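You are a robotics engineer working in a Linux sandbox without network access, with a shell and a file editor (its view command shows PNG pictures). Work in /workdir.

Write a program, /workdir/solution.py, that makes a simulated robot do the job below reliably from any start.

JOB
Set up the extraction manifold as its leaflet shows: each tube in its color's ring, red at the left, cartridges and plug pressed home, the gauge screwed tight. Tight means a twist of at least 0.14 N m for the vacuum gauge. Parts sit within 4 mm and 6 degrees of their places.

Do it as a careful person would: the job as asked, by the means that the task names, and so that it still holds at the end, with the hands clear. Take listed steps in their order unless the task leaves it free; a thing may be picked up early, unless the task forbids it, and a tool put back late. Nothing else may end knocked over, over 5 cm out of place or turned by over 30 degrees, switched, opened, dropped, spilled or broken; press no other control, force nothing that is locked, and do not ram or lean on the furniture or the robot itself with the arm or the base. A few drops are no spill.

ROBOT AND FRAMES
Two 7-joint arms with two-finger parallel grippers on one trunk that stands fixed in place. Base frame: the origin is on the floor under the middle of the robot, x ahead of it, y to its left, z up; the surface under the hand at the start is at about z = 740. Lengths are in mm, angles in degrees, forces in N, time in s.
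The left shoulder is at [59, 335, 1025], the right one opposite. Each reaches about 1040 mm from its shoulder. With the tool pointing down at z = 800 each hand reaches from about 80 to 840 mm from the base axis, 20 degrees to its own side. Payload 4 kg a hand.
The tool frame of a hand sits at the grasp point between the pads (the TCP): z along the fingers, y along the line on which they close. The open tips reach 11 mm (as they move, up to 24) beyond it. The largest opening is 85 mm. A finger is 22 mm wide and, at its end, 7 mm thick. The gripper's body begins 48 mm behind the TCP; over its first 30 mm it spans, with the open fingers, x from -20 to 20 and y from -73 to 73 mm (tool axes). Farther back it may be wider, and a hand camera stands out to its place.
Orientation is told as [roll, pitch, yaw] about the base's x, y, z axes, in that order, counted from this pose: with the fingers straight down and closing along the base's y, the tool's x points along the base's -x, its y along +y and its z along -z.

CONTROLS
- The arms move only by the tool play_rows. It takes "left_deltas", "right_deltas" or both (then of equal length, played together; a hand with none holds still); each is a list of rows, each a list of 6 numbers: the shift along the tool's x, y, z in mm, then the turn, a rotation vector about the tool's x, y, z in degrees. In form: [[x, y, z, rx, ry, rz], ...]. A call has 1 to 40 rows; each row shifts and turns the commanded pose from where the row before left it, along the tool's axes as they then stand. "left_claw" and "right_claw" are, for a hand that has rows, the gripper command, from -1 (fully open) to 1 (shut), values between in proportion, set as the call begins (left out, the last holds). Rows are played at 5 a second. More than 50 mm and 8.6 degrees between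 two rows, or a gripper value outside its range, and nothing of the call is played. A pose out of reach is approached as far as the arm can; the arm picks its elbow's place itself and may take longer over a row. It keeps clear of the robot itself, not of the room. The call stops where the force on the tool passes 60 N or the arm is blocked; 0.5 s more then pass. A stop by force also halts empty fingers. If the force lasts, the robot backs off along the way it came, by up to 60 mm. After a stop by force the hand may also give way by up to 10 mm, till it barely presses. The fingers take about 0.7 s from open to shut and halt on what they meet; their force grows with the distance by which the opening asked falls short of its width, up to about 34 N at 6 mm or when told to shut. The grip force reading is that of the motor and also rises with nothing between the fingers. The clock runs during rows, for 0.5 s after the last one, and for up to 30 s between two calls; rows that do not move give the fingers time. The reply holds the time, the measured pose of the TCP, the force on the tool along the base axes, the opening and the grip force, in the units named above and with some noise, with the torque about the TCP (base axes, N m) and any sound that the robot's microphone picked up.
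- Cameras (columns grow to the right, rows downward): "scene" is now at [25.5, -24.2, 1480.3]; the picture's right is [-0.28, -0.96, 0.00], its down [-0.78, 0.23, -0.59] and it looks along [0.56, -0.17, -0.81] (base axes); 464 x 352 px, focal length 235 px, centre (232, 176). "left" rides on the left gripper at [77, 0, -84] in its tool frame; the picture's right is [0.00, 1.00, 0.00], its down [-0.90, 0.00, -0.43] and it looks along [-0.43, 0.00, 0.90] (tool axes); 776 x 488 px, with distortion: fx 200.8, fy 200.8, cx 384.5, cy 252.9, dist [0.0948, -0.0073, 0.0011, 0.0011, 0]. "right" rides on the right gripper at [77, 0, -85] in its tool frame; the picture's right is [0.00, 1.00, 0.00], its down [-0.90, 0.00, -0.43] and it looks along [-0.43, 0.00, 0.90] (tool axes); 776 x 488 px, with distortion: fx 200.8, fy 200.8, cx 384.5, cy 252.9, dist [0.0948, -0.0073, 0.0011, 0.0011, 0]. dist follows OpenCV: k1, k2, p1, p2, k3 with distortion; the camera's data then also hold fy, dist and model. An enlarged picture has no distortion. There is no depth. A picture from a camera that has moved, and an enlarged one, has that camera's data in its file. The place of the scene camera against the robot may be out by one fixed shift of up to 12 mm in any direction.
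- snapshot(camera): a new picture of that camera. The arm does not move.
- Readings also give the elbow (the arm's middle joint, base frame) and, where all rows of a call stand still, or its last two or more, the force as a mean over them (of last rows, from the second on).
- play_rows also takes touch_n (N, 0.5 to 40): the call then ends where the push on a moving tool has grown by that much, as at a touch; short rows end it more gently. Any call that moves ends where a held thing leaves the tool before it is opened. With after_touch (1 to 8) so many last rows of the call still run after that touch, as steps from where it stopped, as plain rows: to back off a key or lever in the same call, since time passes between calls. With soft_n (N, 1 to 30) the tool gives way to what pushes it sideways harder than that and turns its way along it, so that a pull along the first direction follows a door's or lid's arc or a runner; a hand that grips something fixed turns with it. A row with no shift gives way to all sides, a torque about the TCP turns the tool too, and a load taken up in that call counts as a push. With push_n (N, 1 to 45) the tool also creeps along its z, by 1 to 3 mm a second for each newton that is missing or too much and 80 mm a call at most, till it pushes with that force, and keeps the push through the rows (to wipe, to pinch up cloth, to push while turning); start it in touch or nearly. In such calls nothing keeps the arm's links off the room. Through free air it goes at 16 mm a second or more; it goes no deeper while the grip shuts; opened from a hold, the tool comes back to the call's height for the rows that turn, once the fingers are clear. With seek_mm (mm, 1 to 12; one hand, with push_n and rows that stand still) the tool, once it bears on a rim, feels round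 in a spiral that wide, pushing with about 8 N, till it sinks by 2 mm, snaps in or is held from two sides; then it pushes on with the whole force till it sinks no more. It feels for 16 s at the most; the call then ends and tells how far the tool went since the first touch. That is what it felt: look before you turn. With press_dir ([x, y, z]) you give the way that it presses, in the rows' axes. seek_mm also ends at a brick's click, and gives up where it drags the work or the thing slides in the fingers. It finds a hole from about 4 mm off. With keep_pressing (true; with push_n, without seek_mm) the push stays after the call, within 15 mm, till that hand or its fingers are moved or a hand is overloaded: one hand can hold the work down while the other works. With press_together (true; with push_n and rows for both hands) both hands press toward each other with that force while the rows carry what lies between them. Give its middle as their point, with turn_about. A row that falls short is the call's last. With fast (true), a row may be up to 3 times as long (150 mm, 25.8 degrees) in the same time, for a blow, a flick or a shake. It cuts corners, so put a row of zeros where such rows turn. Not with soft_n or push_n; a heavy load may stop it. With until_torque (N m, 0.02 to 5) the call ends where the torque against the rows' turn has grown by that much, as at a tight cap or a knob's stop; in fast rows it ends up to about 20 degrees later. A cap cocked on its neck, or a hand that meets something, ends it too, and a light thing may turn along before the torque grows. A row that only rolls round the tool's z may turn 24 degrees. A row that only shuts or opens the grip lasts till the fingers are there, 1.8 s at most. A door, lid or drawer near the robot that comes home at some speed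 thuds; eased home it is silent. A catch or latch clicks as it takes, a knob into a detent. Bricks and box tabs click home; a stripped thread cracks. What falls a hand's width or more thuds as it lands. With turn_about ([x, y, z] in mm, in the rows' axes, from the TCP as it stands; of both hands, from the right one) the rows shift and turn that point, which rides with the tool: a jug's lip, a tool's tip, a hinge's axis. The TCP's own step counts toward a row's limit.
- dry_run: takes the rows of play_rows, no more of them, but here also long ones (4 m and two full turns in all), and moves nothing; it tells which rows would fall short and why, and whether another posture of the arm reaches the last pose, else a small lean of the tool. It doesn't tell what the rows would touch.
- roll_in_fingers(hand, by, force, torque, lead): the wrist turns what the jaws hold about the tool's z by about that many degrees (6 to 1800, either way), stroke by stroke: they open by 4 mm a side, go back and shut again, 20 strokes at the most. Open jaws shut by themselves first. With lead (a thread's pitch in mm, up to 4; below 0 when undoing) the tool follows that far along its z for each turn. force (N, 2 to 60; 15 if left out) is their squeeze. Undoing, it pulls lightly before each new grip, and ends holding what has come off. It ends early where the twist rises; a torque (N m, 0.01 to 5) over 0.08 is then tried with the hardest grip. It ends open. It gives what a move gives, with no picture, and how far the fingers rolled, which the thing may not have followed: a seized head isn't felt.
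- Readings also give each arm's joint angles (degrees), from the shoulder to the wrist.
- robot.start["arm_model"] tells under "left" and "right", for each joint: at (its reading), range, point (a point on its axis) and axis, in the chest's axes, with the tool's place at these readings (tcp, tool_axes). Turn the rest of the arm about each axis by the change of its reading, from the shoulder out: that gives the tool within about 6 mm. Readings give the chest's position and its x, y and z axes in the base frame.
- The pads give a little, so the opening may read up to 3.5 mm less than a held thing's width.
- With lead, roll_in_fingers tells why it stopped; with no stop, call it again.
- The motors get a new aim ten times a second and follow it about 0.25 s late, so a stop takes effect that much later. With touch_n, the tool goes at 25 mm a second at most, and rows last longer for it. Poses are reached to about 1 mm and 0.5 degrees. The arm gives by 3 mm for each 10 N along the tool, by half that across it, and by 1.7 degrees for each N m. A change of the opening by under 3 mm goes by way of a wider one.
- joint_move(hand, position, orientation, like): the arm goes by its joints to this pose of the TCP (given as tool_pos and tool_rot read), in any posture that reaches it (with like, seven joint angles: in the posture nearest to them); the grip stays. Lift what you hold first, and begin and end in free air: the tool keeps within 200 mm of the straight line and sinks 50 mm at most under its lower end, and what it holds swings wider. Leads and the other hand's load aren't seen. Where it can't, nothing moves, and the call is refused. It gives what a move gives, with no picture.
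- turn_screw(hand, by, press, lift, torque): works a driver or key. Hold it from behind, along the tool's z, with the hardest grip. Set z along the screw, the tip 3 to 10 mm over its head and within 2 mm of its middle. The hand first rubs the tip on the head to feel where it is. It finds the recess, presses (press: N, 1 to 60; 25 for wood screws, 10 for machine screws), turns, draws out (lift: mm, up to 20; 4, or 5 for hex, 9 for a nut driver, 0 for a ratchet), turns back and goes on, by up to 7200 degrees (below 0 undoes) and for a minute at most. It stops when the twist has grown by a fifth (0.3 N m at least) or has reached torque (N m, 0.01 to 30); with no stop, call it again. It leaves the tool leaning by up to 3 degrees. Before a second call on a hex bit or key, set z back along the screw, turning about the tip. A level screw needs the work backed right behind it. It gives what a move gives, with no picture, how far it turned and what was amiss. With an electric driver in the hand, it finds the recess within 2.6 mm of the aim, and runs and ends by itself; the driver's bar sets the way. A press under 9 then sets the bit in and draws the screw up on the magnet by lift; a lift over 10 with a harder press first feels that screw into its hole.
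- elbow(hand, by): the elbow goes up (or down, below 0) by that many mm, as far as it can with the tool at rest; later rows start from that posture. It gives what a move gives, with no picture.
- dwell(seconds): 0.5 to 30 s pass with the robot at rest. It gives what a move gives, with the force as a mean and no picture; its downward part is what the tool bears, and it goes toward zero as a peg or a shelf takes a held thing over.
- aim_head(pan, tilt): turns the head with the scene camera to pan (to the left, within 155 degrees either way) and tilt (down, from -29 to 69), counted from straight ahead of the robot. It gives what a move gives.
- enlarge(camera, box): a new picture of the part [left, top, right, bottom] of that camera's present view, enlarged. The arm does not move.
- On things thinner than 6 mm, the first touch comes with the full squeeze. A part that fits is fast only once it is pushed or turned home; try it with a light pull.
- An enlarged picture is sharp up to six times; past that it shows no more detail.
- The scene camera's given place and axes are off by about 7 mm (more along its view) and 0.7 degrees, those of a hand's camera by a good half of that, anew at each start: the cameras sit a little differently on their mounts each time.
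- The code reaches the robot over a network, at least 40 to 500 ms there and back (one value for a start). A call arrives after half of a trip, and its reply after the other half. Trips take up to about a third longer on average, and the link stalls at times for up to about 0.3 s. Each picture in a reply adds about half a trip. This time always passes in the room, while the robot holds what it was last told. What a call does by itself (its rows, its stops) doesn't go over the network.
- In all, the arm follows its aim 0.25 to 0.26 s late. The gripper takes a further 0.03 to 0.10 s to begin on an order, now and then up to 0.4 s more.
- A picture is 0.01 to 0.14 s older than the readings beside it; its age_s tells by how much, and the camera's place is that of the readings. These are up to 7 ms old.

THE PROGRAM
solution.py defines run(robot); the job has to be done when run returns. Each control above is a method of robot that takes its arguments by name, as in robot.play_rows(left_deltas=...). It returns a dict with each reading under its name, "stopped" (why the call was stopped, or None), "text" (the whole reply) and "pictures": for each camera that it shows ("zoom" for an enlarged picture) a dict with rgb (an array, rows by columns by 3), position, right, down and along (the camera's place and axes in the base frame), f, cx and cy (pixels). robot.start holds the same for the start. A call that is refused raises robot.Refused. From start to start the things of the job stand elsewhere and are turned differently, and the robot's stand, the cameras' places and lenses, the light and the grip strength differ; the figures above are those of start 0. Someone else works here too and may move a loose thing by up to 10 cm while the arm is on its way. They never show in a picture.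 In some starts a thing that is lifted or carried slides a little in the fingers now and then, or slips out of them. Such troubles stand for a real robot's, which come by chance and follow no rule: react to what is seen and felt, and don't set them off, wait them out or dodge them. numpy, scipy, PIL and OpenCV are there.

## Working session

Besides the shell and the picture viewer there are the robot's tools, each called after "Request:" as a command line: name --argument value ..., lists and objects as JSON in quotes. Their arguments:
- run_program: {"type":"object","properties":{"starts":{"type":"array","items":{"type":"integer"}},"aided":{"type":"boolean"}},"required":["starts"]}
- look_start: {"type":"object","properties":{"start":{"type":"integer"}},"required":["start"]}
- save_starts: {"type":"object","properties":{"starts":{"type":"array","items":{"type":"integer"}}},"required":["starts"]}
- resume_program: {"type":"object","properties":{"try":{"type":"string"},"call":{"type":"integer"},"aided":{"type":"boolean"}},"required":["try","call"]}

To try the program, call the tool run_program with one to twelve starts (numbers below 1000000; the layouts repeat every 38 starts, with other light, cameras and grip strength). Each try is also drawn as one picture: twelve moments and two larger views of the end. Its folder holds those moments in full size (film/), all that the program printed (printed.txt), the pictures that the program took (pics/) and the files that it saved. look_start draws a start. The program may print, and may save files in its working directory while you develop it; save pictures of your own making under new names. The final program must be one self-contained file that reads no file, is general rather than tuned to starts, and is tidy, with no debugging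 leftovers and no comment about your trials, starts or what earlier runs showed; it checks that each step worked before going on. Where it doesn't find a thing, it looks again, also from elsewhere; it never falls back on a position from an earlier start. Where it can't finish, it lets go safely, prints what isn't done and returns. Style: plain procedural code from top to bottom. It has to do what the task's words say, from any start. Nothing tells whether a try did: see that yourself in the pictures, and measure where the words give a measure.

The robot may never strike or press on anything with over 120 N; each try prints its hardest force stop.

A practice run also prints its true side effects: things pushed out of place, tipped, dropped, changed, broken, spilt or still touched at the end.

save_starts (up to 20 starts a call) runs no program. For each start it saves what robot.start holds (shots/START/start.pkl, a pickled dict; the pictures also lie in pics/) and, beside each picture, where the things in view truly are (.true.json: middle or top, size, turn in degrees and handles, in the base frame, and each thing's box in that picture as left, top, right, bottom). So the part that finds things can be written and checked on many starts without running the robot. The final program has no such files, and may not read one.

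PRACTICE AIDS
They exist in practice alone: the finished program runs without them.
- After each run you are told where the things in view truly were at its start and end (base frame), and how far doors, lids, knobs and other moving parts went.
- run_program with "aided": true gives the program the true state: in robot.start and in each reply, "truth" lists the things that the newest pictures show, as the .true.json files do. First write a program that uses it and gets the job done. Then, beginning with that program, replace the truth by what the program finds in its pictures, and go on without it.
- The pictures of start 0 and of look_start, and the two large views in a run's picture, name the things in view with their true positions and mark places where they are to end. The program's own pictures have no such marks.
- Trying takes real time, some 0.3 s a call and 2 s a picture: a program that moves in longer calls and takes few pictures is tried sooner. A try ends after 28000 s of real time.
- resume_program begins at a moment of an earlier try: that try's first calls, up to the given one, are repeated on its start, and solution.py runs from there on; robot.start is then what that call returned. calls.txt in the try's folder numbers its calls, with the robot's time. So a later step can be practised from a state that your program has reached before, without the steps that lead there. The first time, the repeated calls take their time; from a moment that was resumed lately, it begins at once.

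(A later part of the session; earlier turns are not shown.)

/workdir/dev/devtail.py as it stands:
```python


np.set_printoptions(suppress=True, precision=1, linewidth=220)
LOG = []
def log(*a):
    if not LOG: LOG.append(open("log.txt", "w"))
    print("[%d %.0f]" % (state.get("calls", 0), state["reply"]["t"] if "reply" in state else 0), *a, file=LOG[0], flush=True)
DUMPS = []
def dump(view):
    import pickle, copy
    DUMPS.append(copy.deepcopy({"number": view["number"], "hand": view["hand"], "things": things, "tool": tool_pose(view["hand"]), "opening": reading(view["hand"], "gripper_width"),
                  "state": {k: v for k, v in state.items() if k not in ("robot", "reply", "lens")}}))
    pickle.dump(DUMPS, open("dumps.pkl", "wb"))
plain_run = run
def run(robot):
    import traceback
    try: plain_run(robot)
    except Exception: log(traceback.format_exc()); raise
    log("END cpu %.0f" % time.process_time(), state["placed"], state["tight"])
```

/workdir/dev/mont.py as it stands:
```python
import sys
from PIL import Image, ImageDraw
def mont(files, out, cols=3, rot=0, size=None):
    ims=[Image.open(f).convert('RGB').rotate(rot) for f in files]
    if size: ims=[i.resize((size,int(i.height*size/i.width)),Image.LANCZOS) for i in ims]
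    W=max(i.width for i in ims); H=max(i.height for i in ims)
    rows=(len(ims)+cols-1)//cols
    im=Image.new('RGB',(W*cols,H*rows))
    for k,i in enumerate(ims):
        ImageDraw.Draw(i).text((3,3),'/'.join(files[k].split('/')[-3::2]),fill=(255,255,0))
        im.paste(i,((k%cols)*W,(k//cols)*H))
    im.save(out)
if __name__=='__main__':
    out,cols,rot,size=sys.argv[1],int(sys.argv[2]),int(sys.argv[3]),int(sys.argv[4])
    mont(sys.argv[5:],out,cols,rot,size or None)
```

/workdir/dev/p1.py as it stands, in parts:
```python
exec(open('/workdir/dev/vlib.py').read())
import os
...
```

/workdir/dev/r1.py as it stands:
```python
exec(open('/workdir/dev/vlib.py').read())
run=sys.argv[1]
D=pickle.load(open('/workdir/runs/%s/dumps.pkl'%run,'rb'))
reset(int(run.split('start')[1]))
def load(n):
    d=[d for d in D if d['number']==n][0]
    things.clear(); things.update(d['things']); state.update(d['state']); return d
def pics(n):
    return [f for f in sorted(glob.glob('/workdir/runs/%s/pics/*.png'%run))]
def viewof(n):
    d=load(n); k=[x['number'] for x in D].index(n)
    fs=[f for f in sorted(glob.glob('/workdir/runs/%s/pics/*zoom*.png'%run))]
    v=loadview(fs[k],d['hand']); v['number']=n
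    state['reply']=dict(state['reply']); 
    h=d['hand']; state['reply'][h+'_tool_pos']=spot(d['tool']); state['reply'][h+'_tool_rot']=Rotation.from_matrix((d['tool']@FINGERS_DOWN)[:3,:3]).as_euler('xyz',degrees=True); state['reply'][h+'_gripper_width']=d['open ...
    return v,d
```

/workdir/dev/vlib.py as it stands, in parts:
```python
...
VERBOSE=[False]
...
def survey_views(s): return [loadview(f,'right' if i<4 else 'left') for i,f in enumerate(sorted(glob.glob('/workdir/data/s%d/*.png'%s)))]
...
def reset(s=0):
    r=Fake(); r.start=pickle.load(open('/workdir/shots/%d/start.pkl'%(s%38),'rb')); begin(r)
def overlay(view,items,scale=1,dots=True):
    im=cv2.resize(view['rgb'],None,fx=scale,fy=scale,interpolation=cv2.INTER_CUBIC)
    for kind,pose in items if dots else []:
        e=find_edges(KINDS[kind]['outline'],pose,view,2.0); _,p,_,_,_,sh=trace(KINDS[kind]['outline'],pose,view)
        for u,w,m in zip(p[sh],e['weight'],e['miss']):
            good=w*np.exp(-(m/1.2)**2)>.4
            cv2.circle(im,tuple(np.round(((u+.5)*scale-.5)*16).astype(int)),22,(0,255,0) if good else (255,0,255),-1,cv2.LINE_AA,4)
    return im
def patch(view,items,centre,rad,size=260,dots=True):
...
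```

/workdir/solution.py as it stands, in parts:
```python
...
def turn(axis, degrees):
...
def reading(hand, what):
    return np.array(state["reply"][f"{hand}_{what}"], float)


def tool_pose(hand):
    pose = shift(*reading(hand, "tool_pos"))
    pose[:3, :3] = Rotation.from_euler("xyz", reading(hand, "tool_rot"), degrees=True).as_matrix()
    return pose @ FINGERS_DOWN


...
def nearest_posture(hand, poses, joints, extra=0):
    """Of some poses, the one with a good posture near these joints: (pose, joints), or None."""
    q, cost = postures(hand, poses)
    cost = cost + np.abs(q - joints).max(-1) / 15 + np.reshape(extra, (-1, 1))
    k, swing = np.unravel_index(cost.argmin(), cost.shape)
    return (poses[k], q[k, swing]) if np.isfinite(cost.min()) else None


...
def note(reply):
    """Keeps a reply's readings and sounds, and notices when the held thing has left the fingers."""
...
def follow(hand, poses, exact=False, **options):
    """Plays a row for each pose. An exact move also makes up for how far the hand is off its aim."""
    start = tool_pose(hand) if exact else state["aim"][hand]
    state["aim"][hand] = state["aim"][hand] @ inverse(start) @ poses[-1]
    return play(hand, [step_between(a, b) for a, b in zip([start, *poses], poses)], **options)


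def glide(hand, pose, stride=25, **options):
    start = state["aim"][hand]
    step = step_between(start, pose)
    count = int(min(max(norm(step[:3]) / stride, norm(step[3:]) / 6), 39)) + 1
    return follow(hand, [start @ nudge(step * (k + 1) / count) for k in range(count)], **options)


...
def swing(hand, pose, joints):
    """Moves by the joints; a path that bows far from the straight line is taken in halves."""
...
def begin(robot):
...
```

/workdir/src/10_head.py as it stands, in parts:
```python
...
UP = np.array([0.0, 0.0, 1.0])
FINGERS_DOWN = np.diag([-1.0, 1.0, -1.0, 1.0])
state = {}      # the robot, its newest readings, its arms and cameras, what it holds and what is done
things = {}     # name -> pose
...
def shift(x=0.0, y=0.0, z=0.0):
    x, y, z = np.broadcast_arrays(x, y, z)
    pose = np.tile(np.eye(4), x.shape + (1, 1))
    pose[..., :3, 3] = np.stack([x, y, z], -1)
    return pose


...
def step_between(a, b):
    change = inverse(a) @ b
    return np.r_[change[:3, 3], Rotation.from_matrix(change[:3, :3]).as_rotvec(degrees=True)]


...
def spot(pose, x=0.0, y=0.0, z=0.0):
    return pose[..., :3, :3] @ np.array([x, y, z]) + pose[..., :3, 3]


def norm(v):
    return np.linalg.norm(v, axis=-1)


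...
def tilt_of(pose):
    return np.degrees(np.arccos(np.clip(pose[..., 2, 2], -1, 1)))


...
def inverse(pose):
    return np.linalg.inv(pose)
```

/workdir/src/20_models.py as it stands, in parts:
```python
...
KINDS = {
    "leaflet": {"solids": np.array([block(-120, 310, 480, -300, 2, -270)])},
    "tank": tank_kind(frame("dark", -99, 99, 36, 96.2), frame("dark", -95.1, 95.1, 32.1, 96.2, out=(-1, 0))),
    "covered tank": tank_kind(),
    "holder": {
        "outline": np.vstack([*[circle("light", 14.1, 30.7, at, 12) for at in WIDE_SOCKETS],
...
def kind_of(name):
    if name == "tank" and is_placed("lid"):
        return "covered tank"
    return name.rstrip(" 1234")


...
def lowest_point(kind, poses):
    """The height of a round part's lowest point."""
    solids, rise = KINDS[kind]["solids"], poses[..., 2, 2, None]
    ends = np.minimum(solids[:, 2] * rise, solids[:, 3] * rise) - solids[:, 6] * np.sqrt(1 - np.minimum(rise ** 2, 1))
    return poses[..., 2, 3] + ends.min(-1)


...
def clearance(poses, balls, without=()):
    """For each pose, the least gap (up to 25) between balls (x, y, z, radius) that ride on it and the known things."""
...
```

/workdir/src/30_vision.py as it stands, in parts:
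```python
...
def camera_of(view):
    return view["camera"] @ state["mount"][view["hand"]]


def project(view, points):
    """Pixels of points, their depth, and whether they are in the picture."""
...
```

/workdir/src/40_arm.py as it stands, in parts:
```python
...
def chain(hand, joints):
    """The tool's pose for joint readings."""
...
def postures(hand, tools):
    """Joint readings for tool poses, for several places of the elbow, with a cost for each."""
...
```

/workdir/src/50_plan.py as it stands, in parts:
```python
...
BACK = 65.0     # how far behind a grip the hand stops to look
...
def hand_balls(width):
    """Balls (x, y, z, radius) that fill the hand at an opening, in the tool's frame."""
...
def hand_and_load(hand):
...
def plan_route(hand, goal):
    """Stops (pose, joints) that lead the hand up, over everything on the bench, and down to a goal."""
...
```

View /workdir/pics/a.png

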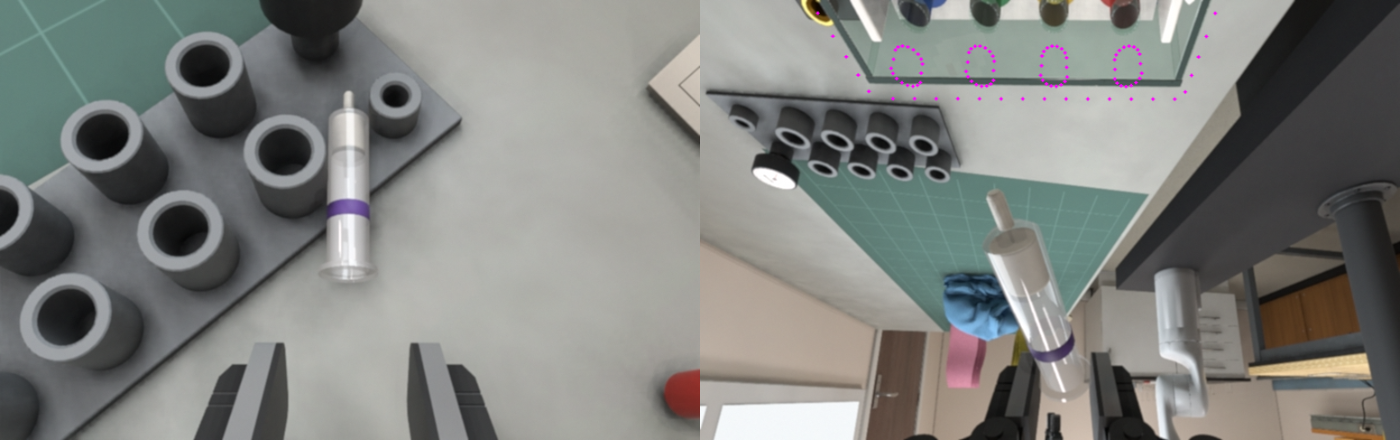

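```bash
cd /workdir && export OMP_NUM_THREADS=1 && cat > /tmp/a.py <<'EOF'
exec(open('/workdir/dev/r1.py').read())
v,d=viewof(272); t0=d['tool']; g=None
v,d=viewof(280); t1=d['tool']; g=state['grip']
hand='right'
start=shift(z=45)@t0@shift(z=BACK)
q,c=postures(hand,start[None]); print(q[0],c[0])
q0=q[0,c[0].argmin()]
state['reply'][hand+'_tool_pos']=spot(start); state['reply'][hand+'_tool_rot']=Rotation.from_matrix((start@FINGERS_DOWN)[:3,:3]).as_euler('xyz',degrees=True); state['reply'][hand+'_joint angles']=q0
q,c=postures(hand,t1[None]); print(q[0],c[0])
VERBOSE[0]=True
for k in np.nonzero(np.isfinite(c[0]))[0][:3]:
  route=plan_route(hand,(t1,q[0,k]))
  joints=[q0,*[s[1] for s in route]]
  for s in route: print(spot(s[0]),s[1])
  path=chain(hand,np.concatenate([np.linspace(a,b,12) for a,b in zip(joints,joints[1:])]))
  balls=hand_and_load(hand)
  for p in path[10:30]: print(spot(p),'tilt %.0f'%(180-tilt_of(p)),clearance(p,balls).round(),clearance(p,balls[:len(hand_balls(20))]).round(), spot(p@g))
  break
EOF
python /tmp/a.py 018_start22; python dev/mont.py pics/a.png 2 0 700 runs/018_start22/film/07_418s.png runs/018_start22/film/08_577s.png
```

```text
[[ 33.61  54.79  37.69  95.68 -98.98  52.06 117.27]
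 [ 23.25  50.28  19.64  95.68 -91.93  39.56 118.93]
 [ 11.09  48.68  -0.    95.68 -82.83  27.02 117.89]
 [ -1.07  50.28 -19.64  95.68 -65.67  14.89 108.37]
 [-11.44  54.79 -37.69  95.68  -0.74   7.05  50.88]
 [-19.16  61.5  -53.49  95.68  65.29  14.73  -7.7 ]
 [-24.24  69.66 -67.32  95.68  82.68  26.85 -17.46]] [1.03 0.45 1.29  inf  inf  inf 2.96]
[[ 18.76  32.89  55.75 100.8  -56.06 106.44 -30.06]
 [  4.49  26.12  31.86 100.8  -50.16  96.01 -38.02]
 [-17.94  23.4    0.   100.8  -42.9   86.54 -46.97]
 [-40.38  26.12 -31.86 100.8  -34.09  78.41 -57.24]
 [-54.64  32.89 -55.75 100.8  -23.61  72.1  -69.03]
 [-61.61  41.66 -72.75 100.8  -11.64  68.14 -82.23]
 [-64.09  51.22 -85.91 100.8    1.2   66.95 -96.27]] [2.07 0.47 0.06 0.06 0.45 1.18 2.19]
route 3 [-21. -19. -12.   0.   0.]
[ 662.95  -72.44 1068.17] [ 27.27  30.1   26.8   79.01 -54.14  55.27  73.16]
[ 421.   -230.6  1127.86] [  8.12  20.76  36.66  90.64 -50.42 106.86 -49.25]
[ 421.  -230.6 1036.5] [ 18.76  32.89  55.75 100.8  -56.06 106.44 -30.06]
[ 665.75  -65.   1046.67] tilt 41 25.0 25.0 [ 714.67    7.35 1032.7 ]
[ 662.95  -72.44 1068.17] tilt 41 25.0 25.0 [ 713.13   -1.18 1053.14]
[ 662.95  -72.44 1068.17] tilt 41 25.0 25.0 [ 713.13   -1.18 1053.14]
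[ 644.65  -92.43 1065.57] tilt 39 25.0 25.0 [ 701.87  -27.64 1046.82]
[ 625.11 -111.4  1064.5 ] tilt 38 25.0 25.0 [ 687.72  -53.96 1039.94]
[ 604.48 -129.27 1065.01] tilt 38 25.0 25.0 [ 670.27  -79.66 1032.87]
[ 582.93 -145.98 1067.14] tilt 38 25.0 25.0 [ 649.27 -104.27 1026.13]
[ 560.65 -161.5  1070.92] tilt 38 25.0 25.0 [ 624.63 -127.29 1020.32]
[ 537.8  -175.8  1076.35] tilt 39 25.0 25.0 [ 596.43 -148.29 1016.11]
[ 514.57 -188.92 1083.45] tilt 40 25.0 25.0 [ 564.97 -166.9  1014.18]
[ 491.13 -200.89 1092.19] tilt 42 25.0 25.0 [ 530.73 -182.85 1015.19]
[ 467.62 -211.76 1102.53] tilt 45 25.0 25.0 [ 494.34 -196.   1019.71]
[ 444.2  -221.63 1114.44] tilt 47 25.0 25.0 [ 456.57 -206.38 1028.21]
[ 421.   -230.6  1127.86] tilt 50 25.0 25.0 [ 418.25 -214.13 1041.01]
[ 421.   -230.6  1127.86] tilt 50 25.0 25.0 [ 418.25 -214.13 1041.01]
[ 421.74 -230.57 1119.08] tilt 51 25.0 25.0 [ 418.66 -213.72 1032.31]
[ 422.31 -230.52 1110.38] tilt 51 25.0 25.0 [ 418.98 -213.36 1023.68]
[ 422.72 -230.45 1101.75] tilt 51 25.0 25.0 [ 419.19 -213.06 1015.11]
[ 422.98 -230.39 1093.21] tilt 51 25.0 25.0 [ 419.31 -212.84 1006.61]
[ 423.09 -230.34 1084.77] tilt 51 25.0 25.0 [ 419.35 -212.69  998.19]
```

```bash
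cd /workdir && export OMP_NUM_THREADS=1 && cat > /tmp/a.py <<'EOF'
exec(open('/workdir/dev/r1.py').read())
v,d=viewof(272); t0=d['tool']; g=None
v,d=viewof(280); t1=d['tool']; g=state['grip']
hand='right'
start=shift(z=45)@t0@shift(z=BACK)
q0s,c0=postures(hand,start[None])
q,c=postures(hand,t1[None])
VERBOSE[0]=True
for j in np.nonzero(np.isfinite(c0[0]))[0]:
 for up in (0,50):
  q0=postures(hand,(shift(z=up)@start)[None])[0][0,j]
  state['reply'][hand+'_tool_pos']=spot(start)+UP*up; state['reply'][hand+'_tool_rot']=Rotation.from_matrix((start@FINGERS_DOWN)[:3,:3]).as_euler('xyz',degrees=True); state['reply'][hand+'_joint angles']=q0
  for k in np.nonzero(np.isfinite(c[0]))[0][:4]:
    print(j,up,k,end=' ')
    route=plan_route(hand,(t1,q[0,k]))
EOF
python /tmp/a.py 018_start22; grep -A3 -n '^\[27[5-9] ' runs/018_start22/log.txt | cut -c1-200
```

```text
0 0 0 route 3 [-21. -19. -12.   0.   0.]
0 0 1 route 3 [-12. -15. -12.   0.   0.]
0 0 2 route 3 [ -8. -12.  -5.   0.   0.]
0 0 3 route 2 [ -0. -11.   0.   0.   0.]
0 50 0 route 3 [-16. -19. -12.   0.   0.]
0 50 1 route 3 [-12. -15. -12.   0.   0.]
0 50 2 route 3 [ -7. -12.  -5.   0.   0.]
0 50 3 route 2 [ -5. -11.   0.   0.   0.]
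1 0 0 route 3 [-21. -19. -12.   0.   0.]
1 0 1 route 3 [-12. -15. -12.   0.   0.]
1 0 2 route 3 [ -8. -12.  -5.   0.   0.]
1 0 3 route 2 [ -0. -11.   0.   0.   0.]
1 50 0 route 3 [-21. -19. -12.   0.   0.]
1 50 1 route 3 [-12. -15. -12.   0.   0.]
1 50 2 route 3 [ -8. -12.  -5.   0.   0.]
1 50 3 route 2 [ -0. -11.   0.   0.   0.]
2 0 0 route 3 [-21. -19. -12.   0.   0.]
2 0 1 route 3 [-12. -15. -12.   0.   0.]
2 0 2 route 3 [ -8. -12.  -5.   0.   0.]
2 0 3 route 2 [ -0. -11.   0.   0.   0.]
2 50 0 route 3 [-28. -23. -15.   0.   0.]
2 50 1 route 3 [-19. -18. -15.   0.   0.]
2 50 2 route 3 [-13. -15. -12.   0.   0.]
2 50 3 route 3 [ -4. -12.  -2.   0.   0.]
6 0 0 route 3 [-88. -43. -43. -28. -31.]
6 0 1 route 4 [-53. -45. -43. -28. -21.]
6 0 2 route 3 [-37. -36. -32. -17. -21.]
6 0 3 route 3 [-24. -28. -30.   0. -21.]
6 50 0 route 3 [-88. -43. -43. -28. -31.]
6 50 1 route 4 [-53. -45. -43. -28. -21.]
6 50 2 route 3 [-37. -36. -32. -17. -21.]
6 50 3 route 3 [-24. -28. -30.   0. -21.]
254:[275 557] grip 20.8 19.7 [-0.5 -0.2 -0.1]
255:[276 560] put cost 3.8
256:[276 560] route 2 [ -1. -10.   0.   0.   0.]
257:[279 574]   ! ['heard: thud'] 
258-[280 574] held cartridge [0.3 0.6 0.5 0.6] [ -6.1   0.4  -8.4  -0.1 -24.    0. ] 280
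259-[280 574] track lid 0.04 0.84 [-1.2  0.4  0. ] 280
260-[280 574] SETBACK the lid is not where it was
```

View /workdir/pics/a.png

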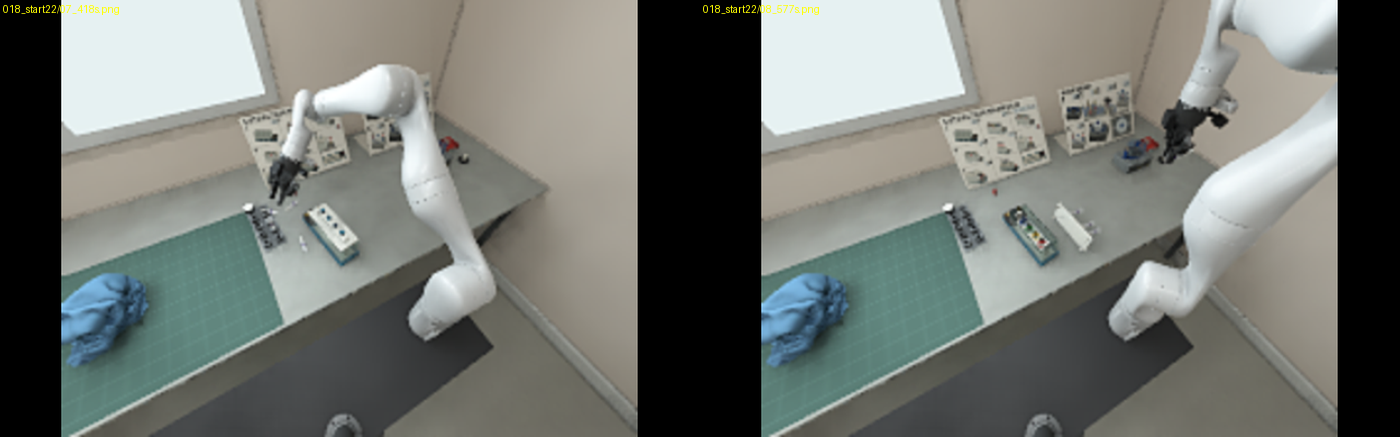

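```bash
cd /workdir && export OMP_NUM_THREADS=1 && cat > /tmp/a.py <<'EOF'
exec(open('/workdir/dev/r1.py').read())
v,d=viewof(272); t0=d['tool']; g=None
v,d=viewof(280); t1=d['tool']; g=state['grip']
hand='right'
start=shift(z=45)@t0@shift(z=BACK)
q0s,c0=postures(hand,start[None])
q,c=postures(hand,t1[None])
VERBOSE[0]=True
q0=q0s[0,1]
state['reply'][hand+'_tool_pos']=spot(start); state['reply'][hand+'_tool_rot']=Rotation.from_matrix((start@FINGERS_DOWN)[:3,:3]).as_euler('xyz',degrees=True); state['reply'][hand+'_joint angles']=q0
route=plan_route(hand,(t1,q[0,3]))
joints=[q0,*[s[1] for s in route]]
for s in route: print(spot(s[0]),s[1])
path=chain(hand,np.concatenate([np.linspace(a,b,12) for a,b in zip(joints,joints[1:])]))
balls=hand_and_load(hand)
for p in path[10:36]: print(spot(p),'tilt %.0f'%(180-tilt_of(p)),clearance(p,balls).round(),clearance(p,balls[:len(hand_balls(20))]).round(), spot(p@g), 'cam',spot(p,88,0,-95))
EOF
python /tmp/a.py 018_start22
```

```text
route 2 [ -0. -11.   0.   0.   0.]
[607.83 -96.15 983.17] [ 29.71  28.77  29.52  99.68 -68.45  46.57  94.94]
[ 363.25 -246.88 1042.86] [-52.73  20.84 -39.19 108.95 -32.83  79.56 -53.58]
[ 421.  -230.6 1036.5] [-40.38  26.12 -31.86 100.8  -34.09  78.41 -57.24]
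[614.69 -91.59 969.69] tilt 41 25.0 25.0 [664.55 -20.07 954.83] cam [ 616.68  -87.76 1099.11]
[607.83 -96.15 983.17] tilt 41 25.0 25.0 [658.02 -24.89 968.14] cam [ 610.16  -92.24 1112.58]
[607.83 -96.15 983.17] tilt 41 25.0 25.0 [658.02 -24.89 968.14] cam [ 610.16  -92.24 1112.58]
[ 590.41 -111.5   976.67] tilt 41 25.0 25.0 [647.84 -46.55 959.19] cam [ 616.48 -124.43 1102.86]
[ 571.65 -125.83  974.58] tilt 41 25.0 25.0 [634.42 -67.79 951.9 ] cam [ 617.77 -156.68 1091.59]
[ 551.82 -139.47  976.26] tilt 42 25.0 25.0 [617.44 -88.38 946.16] cam [ 613.34 -188.12 1079.3 ]
[ 531.08 -152.73  981.  ] tilt 43 25.0 25.0 [ 596.73 -108.18  941.92] cam [ 602.84 -218.05 1066.75]
[ 509.49 -165.86  988.07] tilt 45 25.0 25.0 [ 572.23 -127.14  939.21] cam [ 586.23 -246.04 1054.79]
[ 487.09 -179.03  996.74] tilt 46 25.0 25.0 [ 544.07 -145.36  938.07] cam [ 563.76 -271.93 1044.29]
[ 463.87 -192.34 1006.33] tilt 48 18.0 25.0 [ 512.47 -162.97  938.52] cam [ 535.9  -295.77 1036.01]
[ 439.83 -205.82 1016.2 ] tilt 49 16.0 25.0 [ 477.81 -180.16  940.56] cam [ 503.34 -317.74 1030.6 ]
[ 415.   -219.44 1025.84] tilt 50 10.0 25.0 [ 440.54 -197.09  944.16] cam [ 466.89 -338.06 1028.57]
[ 389.44 -233.16 1034.82] tilt 50 13.0 25.0 [ 401.23 -213.85  949.32] cam [ 427.45 -356.86 1030.24]
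[ 363.25 -246.88 1042.86] tilt 50 25.0 25.0 [ 360.5  -230.41  956.01] cam [ 386.05 -374.16 1035.84]
[ 363.25 -246.88 1042.86] tilt 50 25.0 25.0 [ 360.5  -230.41  956.01] cam [ 386.05 -374.16 1035.84]
[ 368.58 -245.88 1042.67] tilt 50 22.0 25.0 [ 365.89 -229.35  955.83] cam [ 391.36 -373.16 1035.57]
[ 373.9  -244.78 1042.41] tilt 50 20.0 25.0 [ 371.25 -228.2   955.57] cam [ 396.67 -372.06 1035.25]
[ 379.21 -243.59 1042.06] tilt 50 19.0 25.0 [ 376.59 -226.97  955.23] cam [ 401.97 -370.87 1034.86]
[ 384.5  -242.31 1041.64] tilt 50 18.0 25.0 [ 381.9  -225.67  954.82] cam [ 407.26 -369.59 1034.4 ]
[ 389.78 -240.93 1041.14] tilt 50 18.0 25.0 [ 387.18 -224.27  954.32] cam [ 412.53 -368.21 1033.88]
[ 395.04 -239.46 1040.57] tilt 50 17.0 25.0 [ 392.44 -222.8   953.74] cam [ 417.79 -366.73 1033.3 ]
[ 400.28 -237.89 1039.91] tilt 50 17.0 25.0 [ 397.67 -221.23  953.09] cam [ 423.03 -365.16 1032.66]
[ 405.5  -236.21 1039.17] tilt 50 16.0 25.0 [ 402.86 -219.59  952.35] cam [ 428.25 -363.49 1031.95]
[ 410.69 -234.44 1038.36] tilt 50 16.0 25.0 [ 408.03 -217.85  951.53] cam [ 433.45 -361.72 1031.19]
[ 415.86 -232.57 1037.47] tilt 50 14.0 25.0 [ 413.16 -216.03  950.63] cam [ 438.64 -359.85 1030.36]
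[ 421.  -230.6 1036.5] tilt 50 13.0 25.0 [ 418.25 -214.13  949.65] cam [ 443.79 -357.88 1029.48]
```

```bash
cd /workdir; ls dev
```

```text
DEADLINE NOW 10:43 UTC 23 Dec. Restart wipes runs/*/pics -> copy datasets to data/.
Commanded pose persists between calls (track it; stiction +-0.8 mm). Vertical tool reach: ~700 mm horizontal from shoulder (57,+-334) -> tilted grips needed. joint_move may be Refused.
Exp (dev/xlib.py, x1, x2; start 7): rack by post (tip 22 below post top) works, 1.1 N, seats at z=14. tube bottom seats z=18. lid origin seats z=77 (1.9 N), port top 131.
cartridge: flange grip works, first contact 2 mm in port, 'heard: snap' at ~10 N, seated bottom z=120.5; flange slides at ~17 N with 20 N grip.
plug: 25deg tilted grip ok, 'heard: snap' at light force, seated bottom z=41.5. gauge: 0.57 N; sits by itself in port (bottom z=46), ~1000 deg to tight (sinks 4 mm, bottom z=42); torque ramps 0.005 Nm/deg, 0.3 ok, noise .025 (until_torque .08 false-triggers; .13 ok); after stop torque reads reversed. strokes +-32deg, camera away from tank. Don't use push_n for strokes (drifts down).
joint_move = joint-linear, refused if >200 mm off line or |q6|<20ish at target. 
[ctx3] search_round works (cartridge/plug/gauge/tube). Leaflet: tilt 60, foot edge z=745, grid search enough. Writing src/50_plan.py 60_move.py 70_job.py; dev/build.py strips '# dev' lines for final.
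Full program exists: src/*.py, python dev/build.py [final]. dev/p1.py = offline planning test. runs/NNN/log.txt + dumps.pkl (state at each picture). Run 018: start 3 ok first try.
base.py
build.py
crop.py
devtail.py
meas1.py
meas2.py
meas3.py
meas4.py
mont.py
p1.py
p2.pkl
p3.pkl
p4.pkl
r1.py
survey_prog.py
t1.py
t2.py
t_kin.py
truth.py
v1.py
v2.py
v3.py
v4.py
v5.py
v6.py
v7.py
vis0.py
vlib.py
x1.py
x2.py
x3.py
x4.py
xlib.py
```

```bash
cd /workdir && cat > dev/mk.py <<'EOF'
import sys,glob
s=''.join(open(f).read() for f in sorted(glob.glob('/workdir/src/*.py')))+open('/workdir/dev/devtail.py').read()+'\n'+open(sys.argv[1]).read()
compile(s,'solution.py','exec'); open('/workdir/solution.py','w').write(s)
EOF
cat > dev/x5.py <<'EOF'
def run(robot):
    begin(robot); h='right'; rng=np.random.default_rng(1)
    err=lambda: spot(tool_pose(h))-spot(state['aim'][h])
    for trial in range(6):
        goal=shift(rng.uniform(420,680),rng.uniform(-350,0),rng.uniform(960,1000))@turn('z',rng.uniform(-90,90))@turn('y',rng.uniform(-30,10))@FINGERS_DOWN
        swing(h,*nearest_posture(h,goal[None],reading(h,'joint angles')))
        log('trial',trial,'swing',err())
        note(robot.dwell(seconds=1)); log(' dwell',err())
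        glide(h,goal@shift(z=49),touch_n=4); log(' down',err())
        note(robot.dwell(seconds=1)); log(' dwell',err())
        glide(h,goal@shift(z=65),2.5,touch_n=4); log(' slow',err())
        note(robot.dwell(seconds=1)); log(' dwell',err())
        want=state['aim'][h].copy()
        for k in range(4):
            follow(h,[want],exact=True); log(' exact',spot(tool_pose(h))-spot(want),err())
        glide(h,want); log(' back',err())
        ring=[want@shift(r*np.cos(a),r*np.sin(a),0) for r,a in zip(np.linspace(3,0,12),np.arange(12)*2.2)]
        follow(h,ring); log(' dither',err())
        ring=[want@shift(r*np.cos(a),r*np.sin(a),0) for r,a in zip(np.linspace(3,0,24),np.arange(24)*1.1)]
        follow(h,ring); log(' dither slow',err())
        glide(h,want@shift(z=10),1.4,touch_n=3); log(' creep',err())
        glide(h,want@shift(z=20),1.4,touch_n=3); log(' creep',err())
        glide(h,want@shift(z=-40))
EOF
python dev/mk.py dev/x5.py
```

```text
(no output)
```

Request:
run_program --starts '[22]'

```text
start 22: the program ran to its end; ended at 235 s after 100 calls; force stops 0; side effects: none; picture: runs/019_start22/film.png
truly, at the start (base frame, mm): glass manifold tank middle [471.0, -206.0, 788.0], turned 10.0 degrees; tube rack middle [614.0, -528.0, 780.0], turned -43.0 degrees; manifold lid middle [712.0, -293.0, 767.0], turned 107.0 degrees; red collection tube middle [625.0, 23.0, 782.0], turned -84.0 degrees; yellow collection tube middle [538.0, 14.0, 782.0], turned -84.0 degrees; green collection tube middle [669.0, 27.0, 782.0], turned -84.0 degrees; blue collection tube middle [582.0, 18.0, 782.0], turned -84.0 degrees; extraction cartridge middle [488.0, -103.0, 749.0], turned -95.0 degrees; extraction cartridge middle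 [588.0, -28.0, 782.0], turned -84.0 degrees; extraction cartridge middle [678.0, -124.0, 749.0], turned 21.0 degrees; extraction cartridge middle [691.0, -32.0, 753.0], turned -35.0 degrees; vacuum gauge middle [719.0, 33.0, 770.0], turned -84.0 degrees; vent plug middle [741.0, -164.0, 754.0], turned 174.0 degrees; parts holder middle [632.0, -1.0, 756.0], turned -84.0 degrees
truly, at the end (base frame, mm): glass manifold tank middle [497.0, -277.0, 788.0], turned 14.0 degrees; tube rack middle [614.0, -528.0, 780.0], turned -43.0 degrees; manifold lid middle [712.0, -293.0, 767.0], turned 107.0 degrees; red collection tube middle [625.0, 23.0, 782.0], turned -84.0 degrees; yellow collection tube middle [538.0, 14.0, 782.0], turned -84.0 degrees; green collection tube middle [669.0, 27.0, 782.0], turned -84.0 degrees; blue collection tube middle [582.0, 18.0, 782.0], turned -84.0 degrees; extraction cartridge middle [488.0, -103.0, 749.0], turned -95.0 degrees; extraction cartridge middle [588.0, -28.0, 782.0], turned -84.0 degrees; extraction cartridge middle [678.0, -124.0, 749.0], turned 21.0 degrees; extraction cartridge middle [691.0, -32.0, 753.0], turned -35.0 degrees; vacuum gauge middle [719.0, 33.0, 770.0], turned -84.0 degrees; vent plug middle [741.0, -164.0, 754.0], turned 174.0 degrees; parts holder middle [632.0, -1.0, 756.0], turned -84.0 degrees; manifold leaflet middle [916.0, -275.0, 873.0], turned -90.0 degrees
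```

```bash
cd /workdir && cat runs/019_start22/log.txt | cut -c1-90 | head -96
```

```text
[2 14] trial 0 swing [-0.2 -0.1  0.1]
[3 16]  dwell [-0.2 -0.2 -0.1]
[4 18]  down [-1.3 -0.3 -0.6]
[5 20]  dwell [-1.2 -0.4 -0.2]
[6 22]  slow [-0.2 -0.5 -0.3]
[7 23]  dwell [-0.1 -0.6 -0.1]
[8 24]  exact [ 0.4  0.5 -0.1] [ 0.3 -0.1 -0.2]
[9 25]  exact [ 0.4  0.4 -0.1] [ 0.6  0.4 -0.3]
[10 26]  exact [-0.2 -0.5  0. ] [ 0.4 -0.1 -0.2]
[11 26]  exact [-0.2 -0.4  0. ] [ 0.2 -0.5 -0.2]
[12 27]  back [-0.2 -0.5 -0.1]
[13 30]  dither [-0.   0.1 -0.5]
[14 36]  dither slow [-0.1  0.1 -0.7]
[15 38]  creep [-0.3  0.5  0.1]
[16 40]  creep [ 0.9  0.7 -0.1]
[19 53] trial 1 swing [-0.4  0.   0.1]
[20 55]  dwell [-0.3  0.   0.2]
[21 58]  down [-0.2  1.1  1.2]
[22 59]  dwell [-0.2  1.   1.4]
[23 61]  slow [-0.2  0.   0.5]
[24 63]  dwell [-0.2 -0.2  0.4]
[25 64]  exact [-0.1 -0.2  0.4] [-0.3 -0.3  0.9]
[26 65]  exact [ 0.6  0.8 -0.5] [0.3 0.5 0.4]
[27 65]  exact [ 0.1 -0.1 -0.4] [0.4 0.4 0.1]
[28 66]  exact [ 0.  -0.2  0.7] [0.4 0.3 0.8]
[29 67]  back [-0.1 -0.2  0.8]
[30 70]  dither [-0.8  0.6 -1. ]
[31 75]  dither slow [-0.1  0.  -1. ]
[32 78]  creep [-0.4 -0.4 -0.1]
[33 80]  creep [0.1 0.5 0.6]
[36 94] trial 2 swing [ 0.3 -0.4 -0.4]
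[37 95]  dwell [ 0.2 -0.3 -0.4]
[38 98]  down [-0.8 -0.8  0. ]
[39 100]  dwell [-0.9 -1.1  0.5]
[40 102]  slow [-0.7  0.3  0.1]
[41 103]  dwell [-0.6  0.1  0.6]
[42 104]  exact [ 0.4 -0.2  0.5] [-0.2 -0.   1. ]
[43 105]  exact [-0.1 -1.2 -0.4] [-0.4 -1.2  0.6]
[44 106]  exact [ 0.6  0.2 -0.1] [ 0.2 -0.9  0.5]
[45 106]  exact [ 0.6  0.1 -0.1] [ 0.8 -0.8  0.4]
[46 107]  back [ 0.7 -0.3  0.2]
[47 110]  dither [-0.2 -0.4  0.2]
[48 116]  dither slow [-0.   0.  -0.2]
[49 118]  creep [-0.6  0.   0.5]
[50 120]  creep [-0.8 -0.4 -0.4]
[53 133] trial 3 swing [-0.2 -0.  -0.2]
[54 134]  dwell [-0.3 -0.3 -0.2]
[55 137]  down [-0.2  1.6 -1.1]
[56 139]  dwell [-0.2  1.6 -0.6]
[57 141]  slow [-0.2  0.4  0.3]
[58 142]  dwell [-0.2  0.4  0.3]
[59 143]  exact [0.7 0.3 0.3] [0.6 0.7 0.7]
[60 144]  exact [-0.5 -0.4 -1.1] [ 0.1  0.3 -0.4]
[61 145]  exact [ 0.1 -0.1  0.7] [0.3 0.2 0.4]
[62 145]  exact [-0.4 -0.1 -0.5] [-0.1  0.1 -0.1]
[63 146]  back [-0.2  0.4  0.2]
[64 149]  dither [-0.1  0.2  0.4]
[65 155]  dither slow [ 0.1 -0.4  0.1]
[66 157]  creep [-0.5 -0.  -0.4]
[67 159]  creep [0.2 0.3 1.2]
[69 170] trial 4 swing [-0.1 -0.   0.1]
[70 171]  dwell [-0.2 -0.1 -0.1]
[71 174]  down [1.1 1.  0.3]
[72 176]  dwell [1.3 1.  0.7]
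[73 178]  slow [-0.9 -0.3 -0.1]
[74 179]  dwell [-1.  -0.4  0.1]
[75 180]  exact [ 0.2  0.  -0. ] [-0.8 -0.4  0.1]
[76 181]  exact [ 0.3 -0.2  0.2] [-0.5 -0.6  0.2]
[77 182]  exact [ 0.3 -0.1 -0. ] [-0.3 -0.7  0.2]
[78 182]  exact [-0.5  0.4  0.3] [-0.8 -0.3  0.5]
[79 183]  back [-0.6 -0.3  0.1]
[80 186]  dither [ 0.6  0.9 -0.2]
[81 192]  dither slow [-0.2  0.4 -0.6]
[82 194]  creep [0.6 0.4 0.1]
[83 196]  creep [-0.  -0.8 -0.1]
[85 208] trial 5 swing [-0.   0.2 -0.2]
[86 209]  dwell [-0.   0.1 -0.1]
[87 212]  down [-1.3  0.5 -0.6]
[88 213]  dwell [-1.2  0.5 -0.3]
[89 215]  slow [-0.3  0.4 -0.7]
[90 217]  dwell [-0.3  0.4 -0.6]
[91 218]  exact [-0.3 -0.  -0.5] [-0.7  0.3 -1.2]
[92 218]  exact [ 0.1 -0.7  1.2] [-0.6 -0.4 -0. ]
[93 219]  exact [ 0.8  0.2 -0.2] [ 0.1 -0.2 -0.3]
[94 220]  exact [-0.5 -0.5  0.7] [-0.4 -0.8  0.4]
[95 221]  back [ 0.4 -1.  -0.1]
[96 224]  dither [-0.5  1.  -0.4]
[97 229]  dither slow [-0.3  0.1 -0. ]
[98 232]  creep [-0.4 -0.2  1.1]
[99 234]  creep [-0.3 -0.5  0.6]
```

```bash
cd /workdir && export OMP_NUM_THREADS=1 && cat > /tmp/a.py <<'EOF'
exec(open('/workdir/dev/r1.py').read())
ims=[]
for n in (86,90,97,109,116,128):
    v,d=viewof(n)
    ims.append(cv2.resize(overlay(v,[('green tube',things['green tube'])]),(600,378)))
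    print(n,spot(things['green tube']),tilt_of(things['green tube']), step_between(things['rack'],things['green tube']))
Image.fromarray(np.vstack([np.hstack(ims[:3]),np.hstack(ims[3:])])).save('/workdir/pics/a.png')
EOF
python /tmp/a.py 018_start27
```

```text
86 [ 432.09 -149.13  857.92] 0.10424119002305796 [  50.68   31.64  103.92   -0.03    0.12 -120.01]
90 [ 409.82 -123.85  858.2 ] 0.027779875631968723 [ 64.15  -0.23 104.19   0.02   0.02  14.73]
97 [ 452.62 -109.33  758.01] 0.0023312717389783696 [19.  0.  4.  0. -0. 15.]
109 [ 452.62 -109.33  758.01] 0.0023312717389783696 [19.  0.  4.  0. -0. 15.]
116 [ 452.95 -106.85  758.02] 0.0017033383372210243 [19.  0.  4.  0. -0. 15.]
128 [ 452.95 -106.85  758.02] 0.0017033383372210243 [19.  0.  4.  0. -0. 15.]
```

View /workdir/pics/a.png

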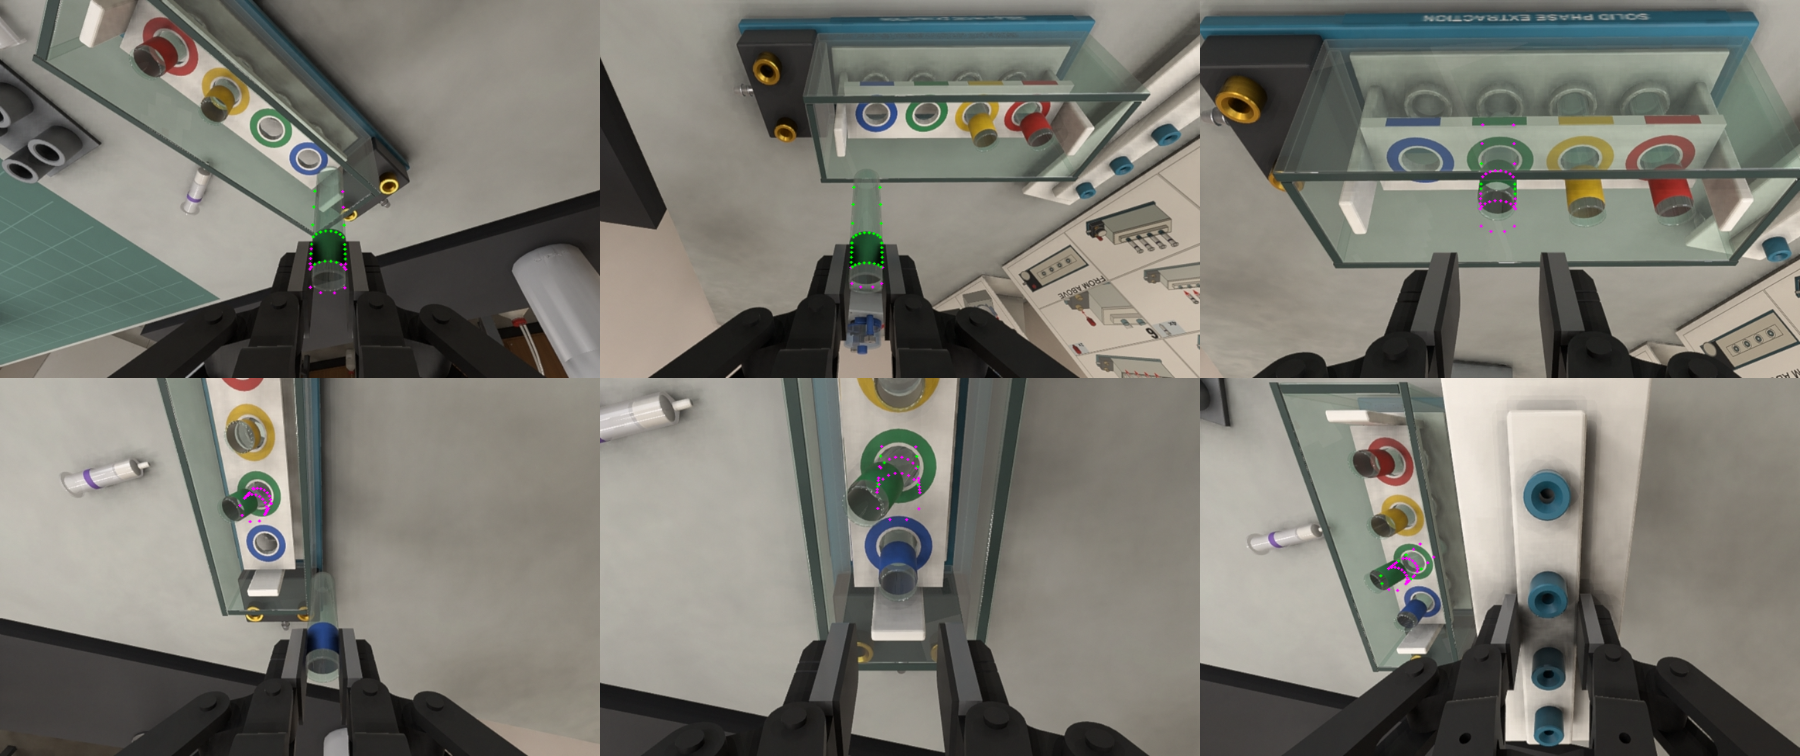

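```bash
cd /workdir && export OMP_NUM_THREADS=1 && cat dev/p1.py | head -40; cat > /tmp/a.py <<'EOF'
exec(open('/workdir/dev/vlib.py').read())
rows=[]
for s,name in ((6,None),(8,'plug'),(30,'plug'),(15,None)):
    reset(s); W=pickle.load(open('/workdir/data/world%d.pkl'%s,'rb'))
    things.update(W[0]); state['mount']=W[1]
    if name is None:
        c=[n for n in things if 'cartridge' in n and tilt_of(things[n])>15]
        name=min(c,key=lambda n: norm(spot(things[n])-spot(things['holder' if s==6 else 'lid'])))
    k=kind_of(name); p=things[name]
    print(s,name,spot(p),'tilt',tilt_of(p),'in holder frame',spot(inverse(things['holder'])@p),(inverse(things['holder'])@p)[:3,2], 'low',lowest_point(k,p))
    vs=survey_views(s); c=spot(p,z=KINDS[k]['length']/2)
    vs=[v for v in vs if project(v,c)[2]]; vs.sort(key=lambda v: norm(spot(camera_of(v))-c))
    rows.append(np.hstack([patch(v,[(k,p)],c,75,340,dots=False) for v in (vs+vs)[:4]]))
Image.fromarray(np.vstack(rows)).save('/workdir/pics/a.png')
EOF
python /tmp/a.py
```

```text
exec(open('/workdir/dev/vlib.py').read())
import os
for s in map(int,sys.argv[1:]):
    reset(s); t=time.time(); f='data/world%d.pkl'%s
    if os.path.exists(f): things.update(pickle.load(open(f,'rb'))); miss=[]
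    else:
        V=survey_views(s); calibrate(V); search_leaflet(V); miss=refresh(V); pickle.dump(things,open(f,'wb'))
    line='%d miss %s %.0fs:'%(s,miss,time.time()-t); t=time.time()
    for names in STEPS:
        for _ in names:
            todo=[n for n in names if not is_placed(n) and n in things]
            if not todo: continue
            plans=[plan_pick(n,free_seats(n),KINDS[kind_of(n)]['rise']) for n in todo]; p=min(plans,key=lambda p:p['cost'])
            if leaning_on(todo[0]): line+=' LEAN'
            if p['cost']==np.inf:
                n=todo[0]; pl,on=waiting_places(n); p=plan_pick(n,pl,60,on); line+=' %s:INF(%.1f)'%(n[:3],p['cost']); things[n]=free_seats(n)[0]; state['placed'].append(n); continue
            n=p['name']; state.update(held=n,hand=p['hand'],width=p['width'],grip=inverse(p['tool'])@things[n])
            seats=free_seats(n); k,j=plan_put(seats,KINDS[kind_of(n)]['rise']); a=state['grip'][:3,2]
            line+=' %s:%s%.1f/%d'%(n[:3],p['hand'][0],p['cost'],round(np.degrees(np.arctan2(a[0],-a[2]))))+('F' if p['width']==22 else '')
            things[n]=seats[k]; state['held']=None; state['placed'].append(n)
    try: h,tool,j,a=plan_strokes(); line+=' screw:%s%d/%.0f'%(h[0],a,180-tilt_of(tool))
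    except Setback: line+=' NOSCREW'
    print(line,'%.0fs'%(time.time()-t),flush=True)Traceback (most recent call last):
  File "/tmp/a.py", line 5, in <module>
    things.update(W[0]); state['mount']=W[1]
                  ~^^^
KeyError: 0
```

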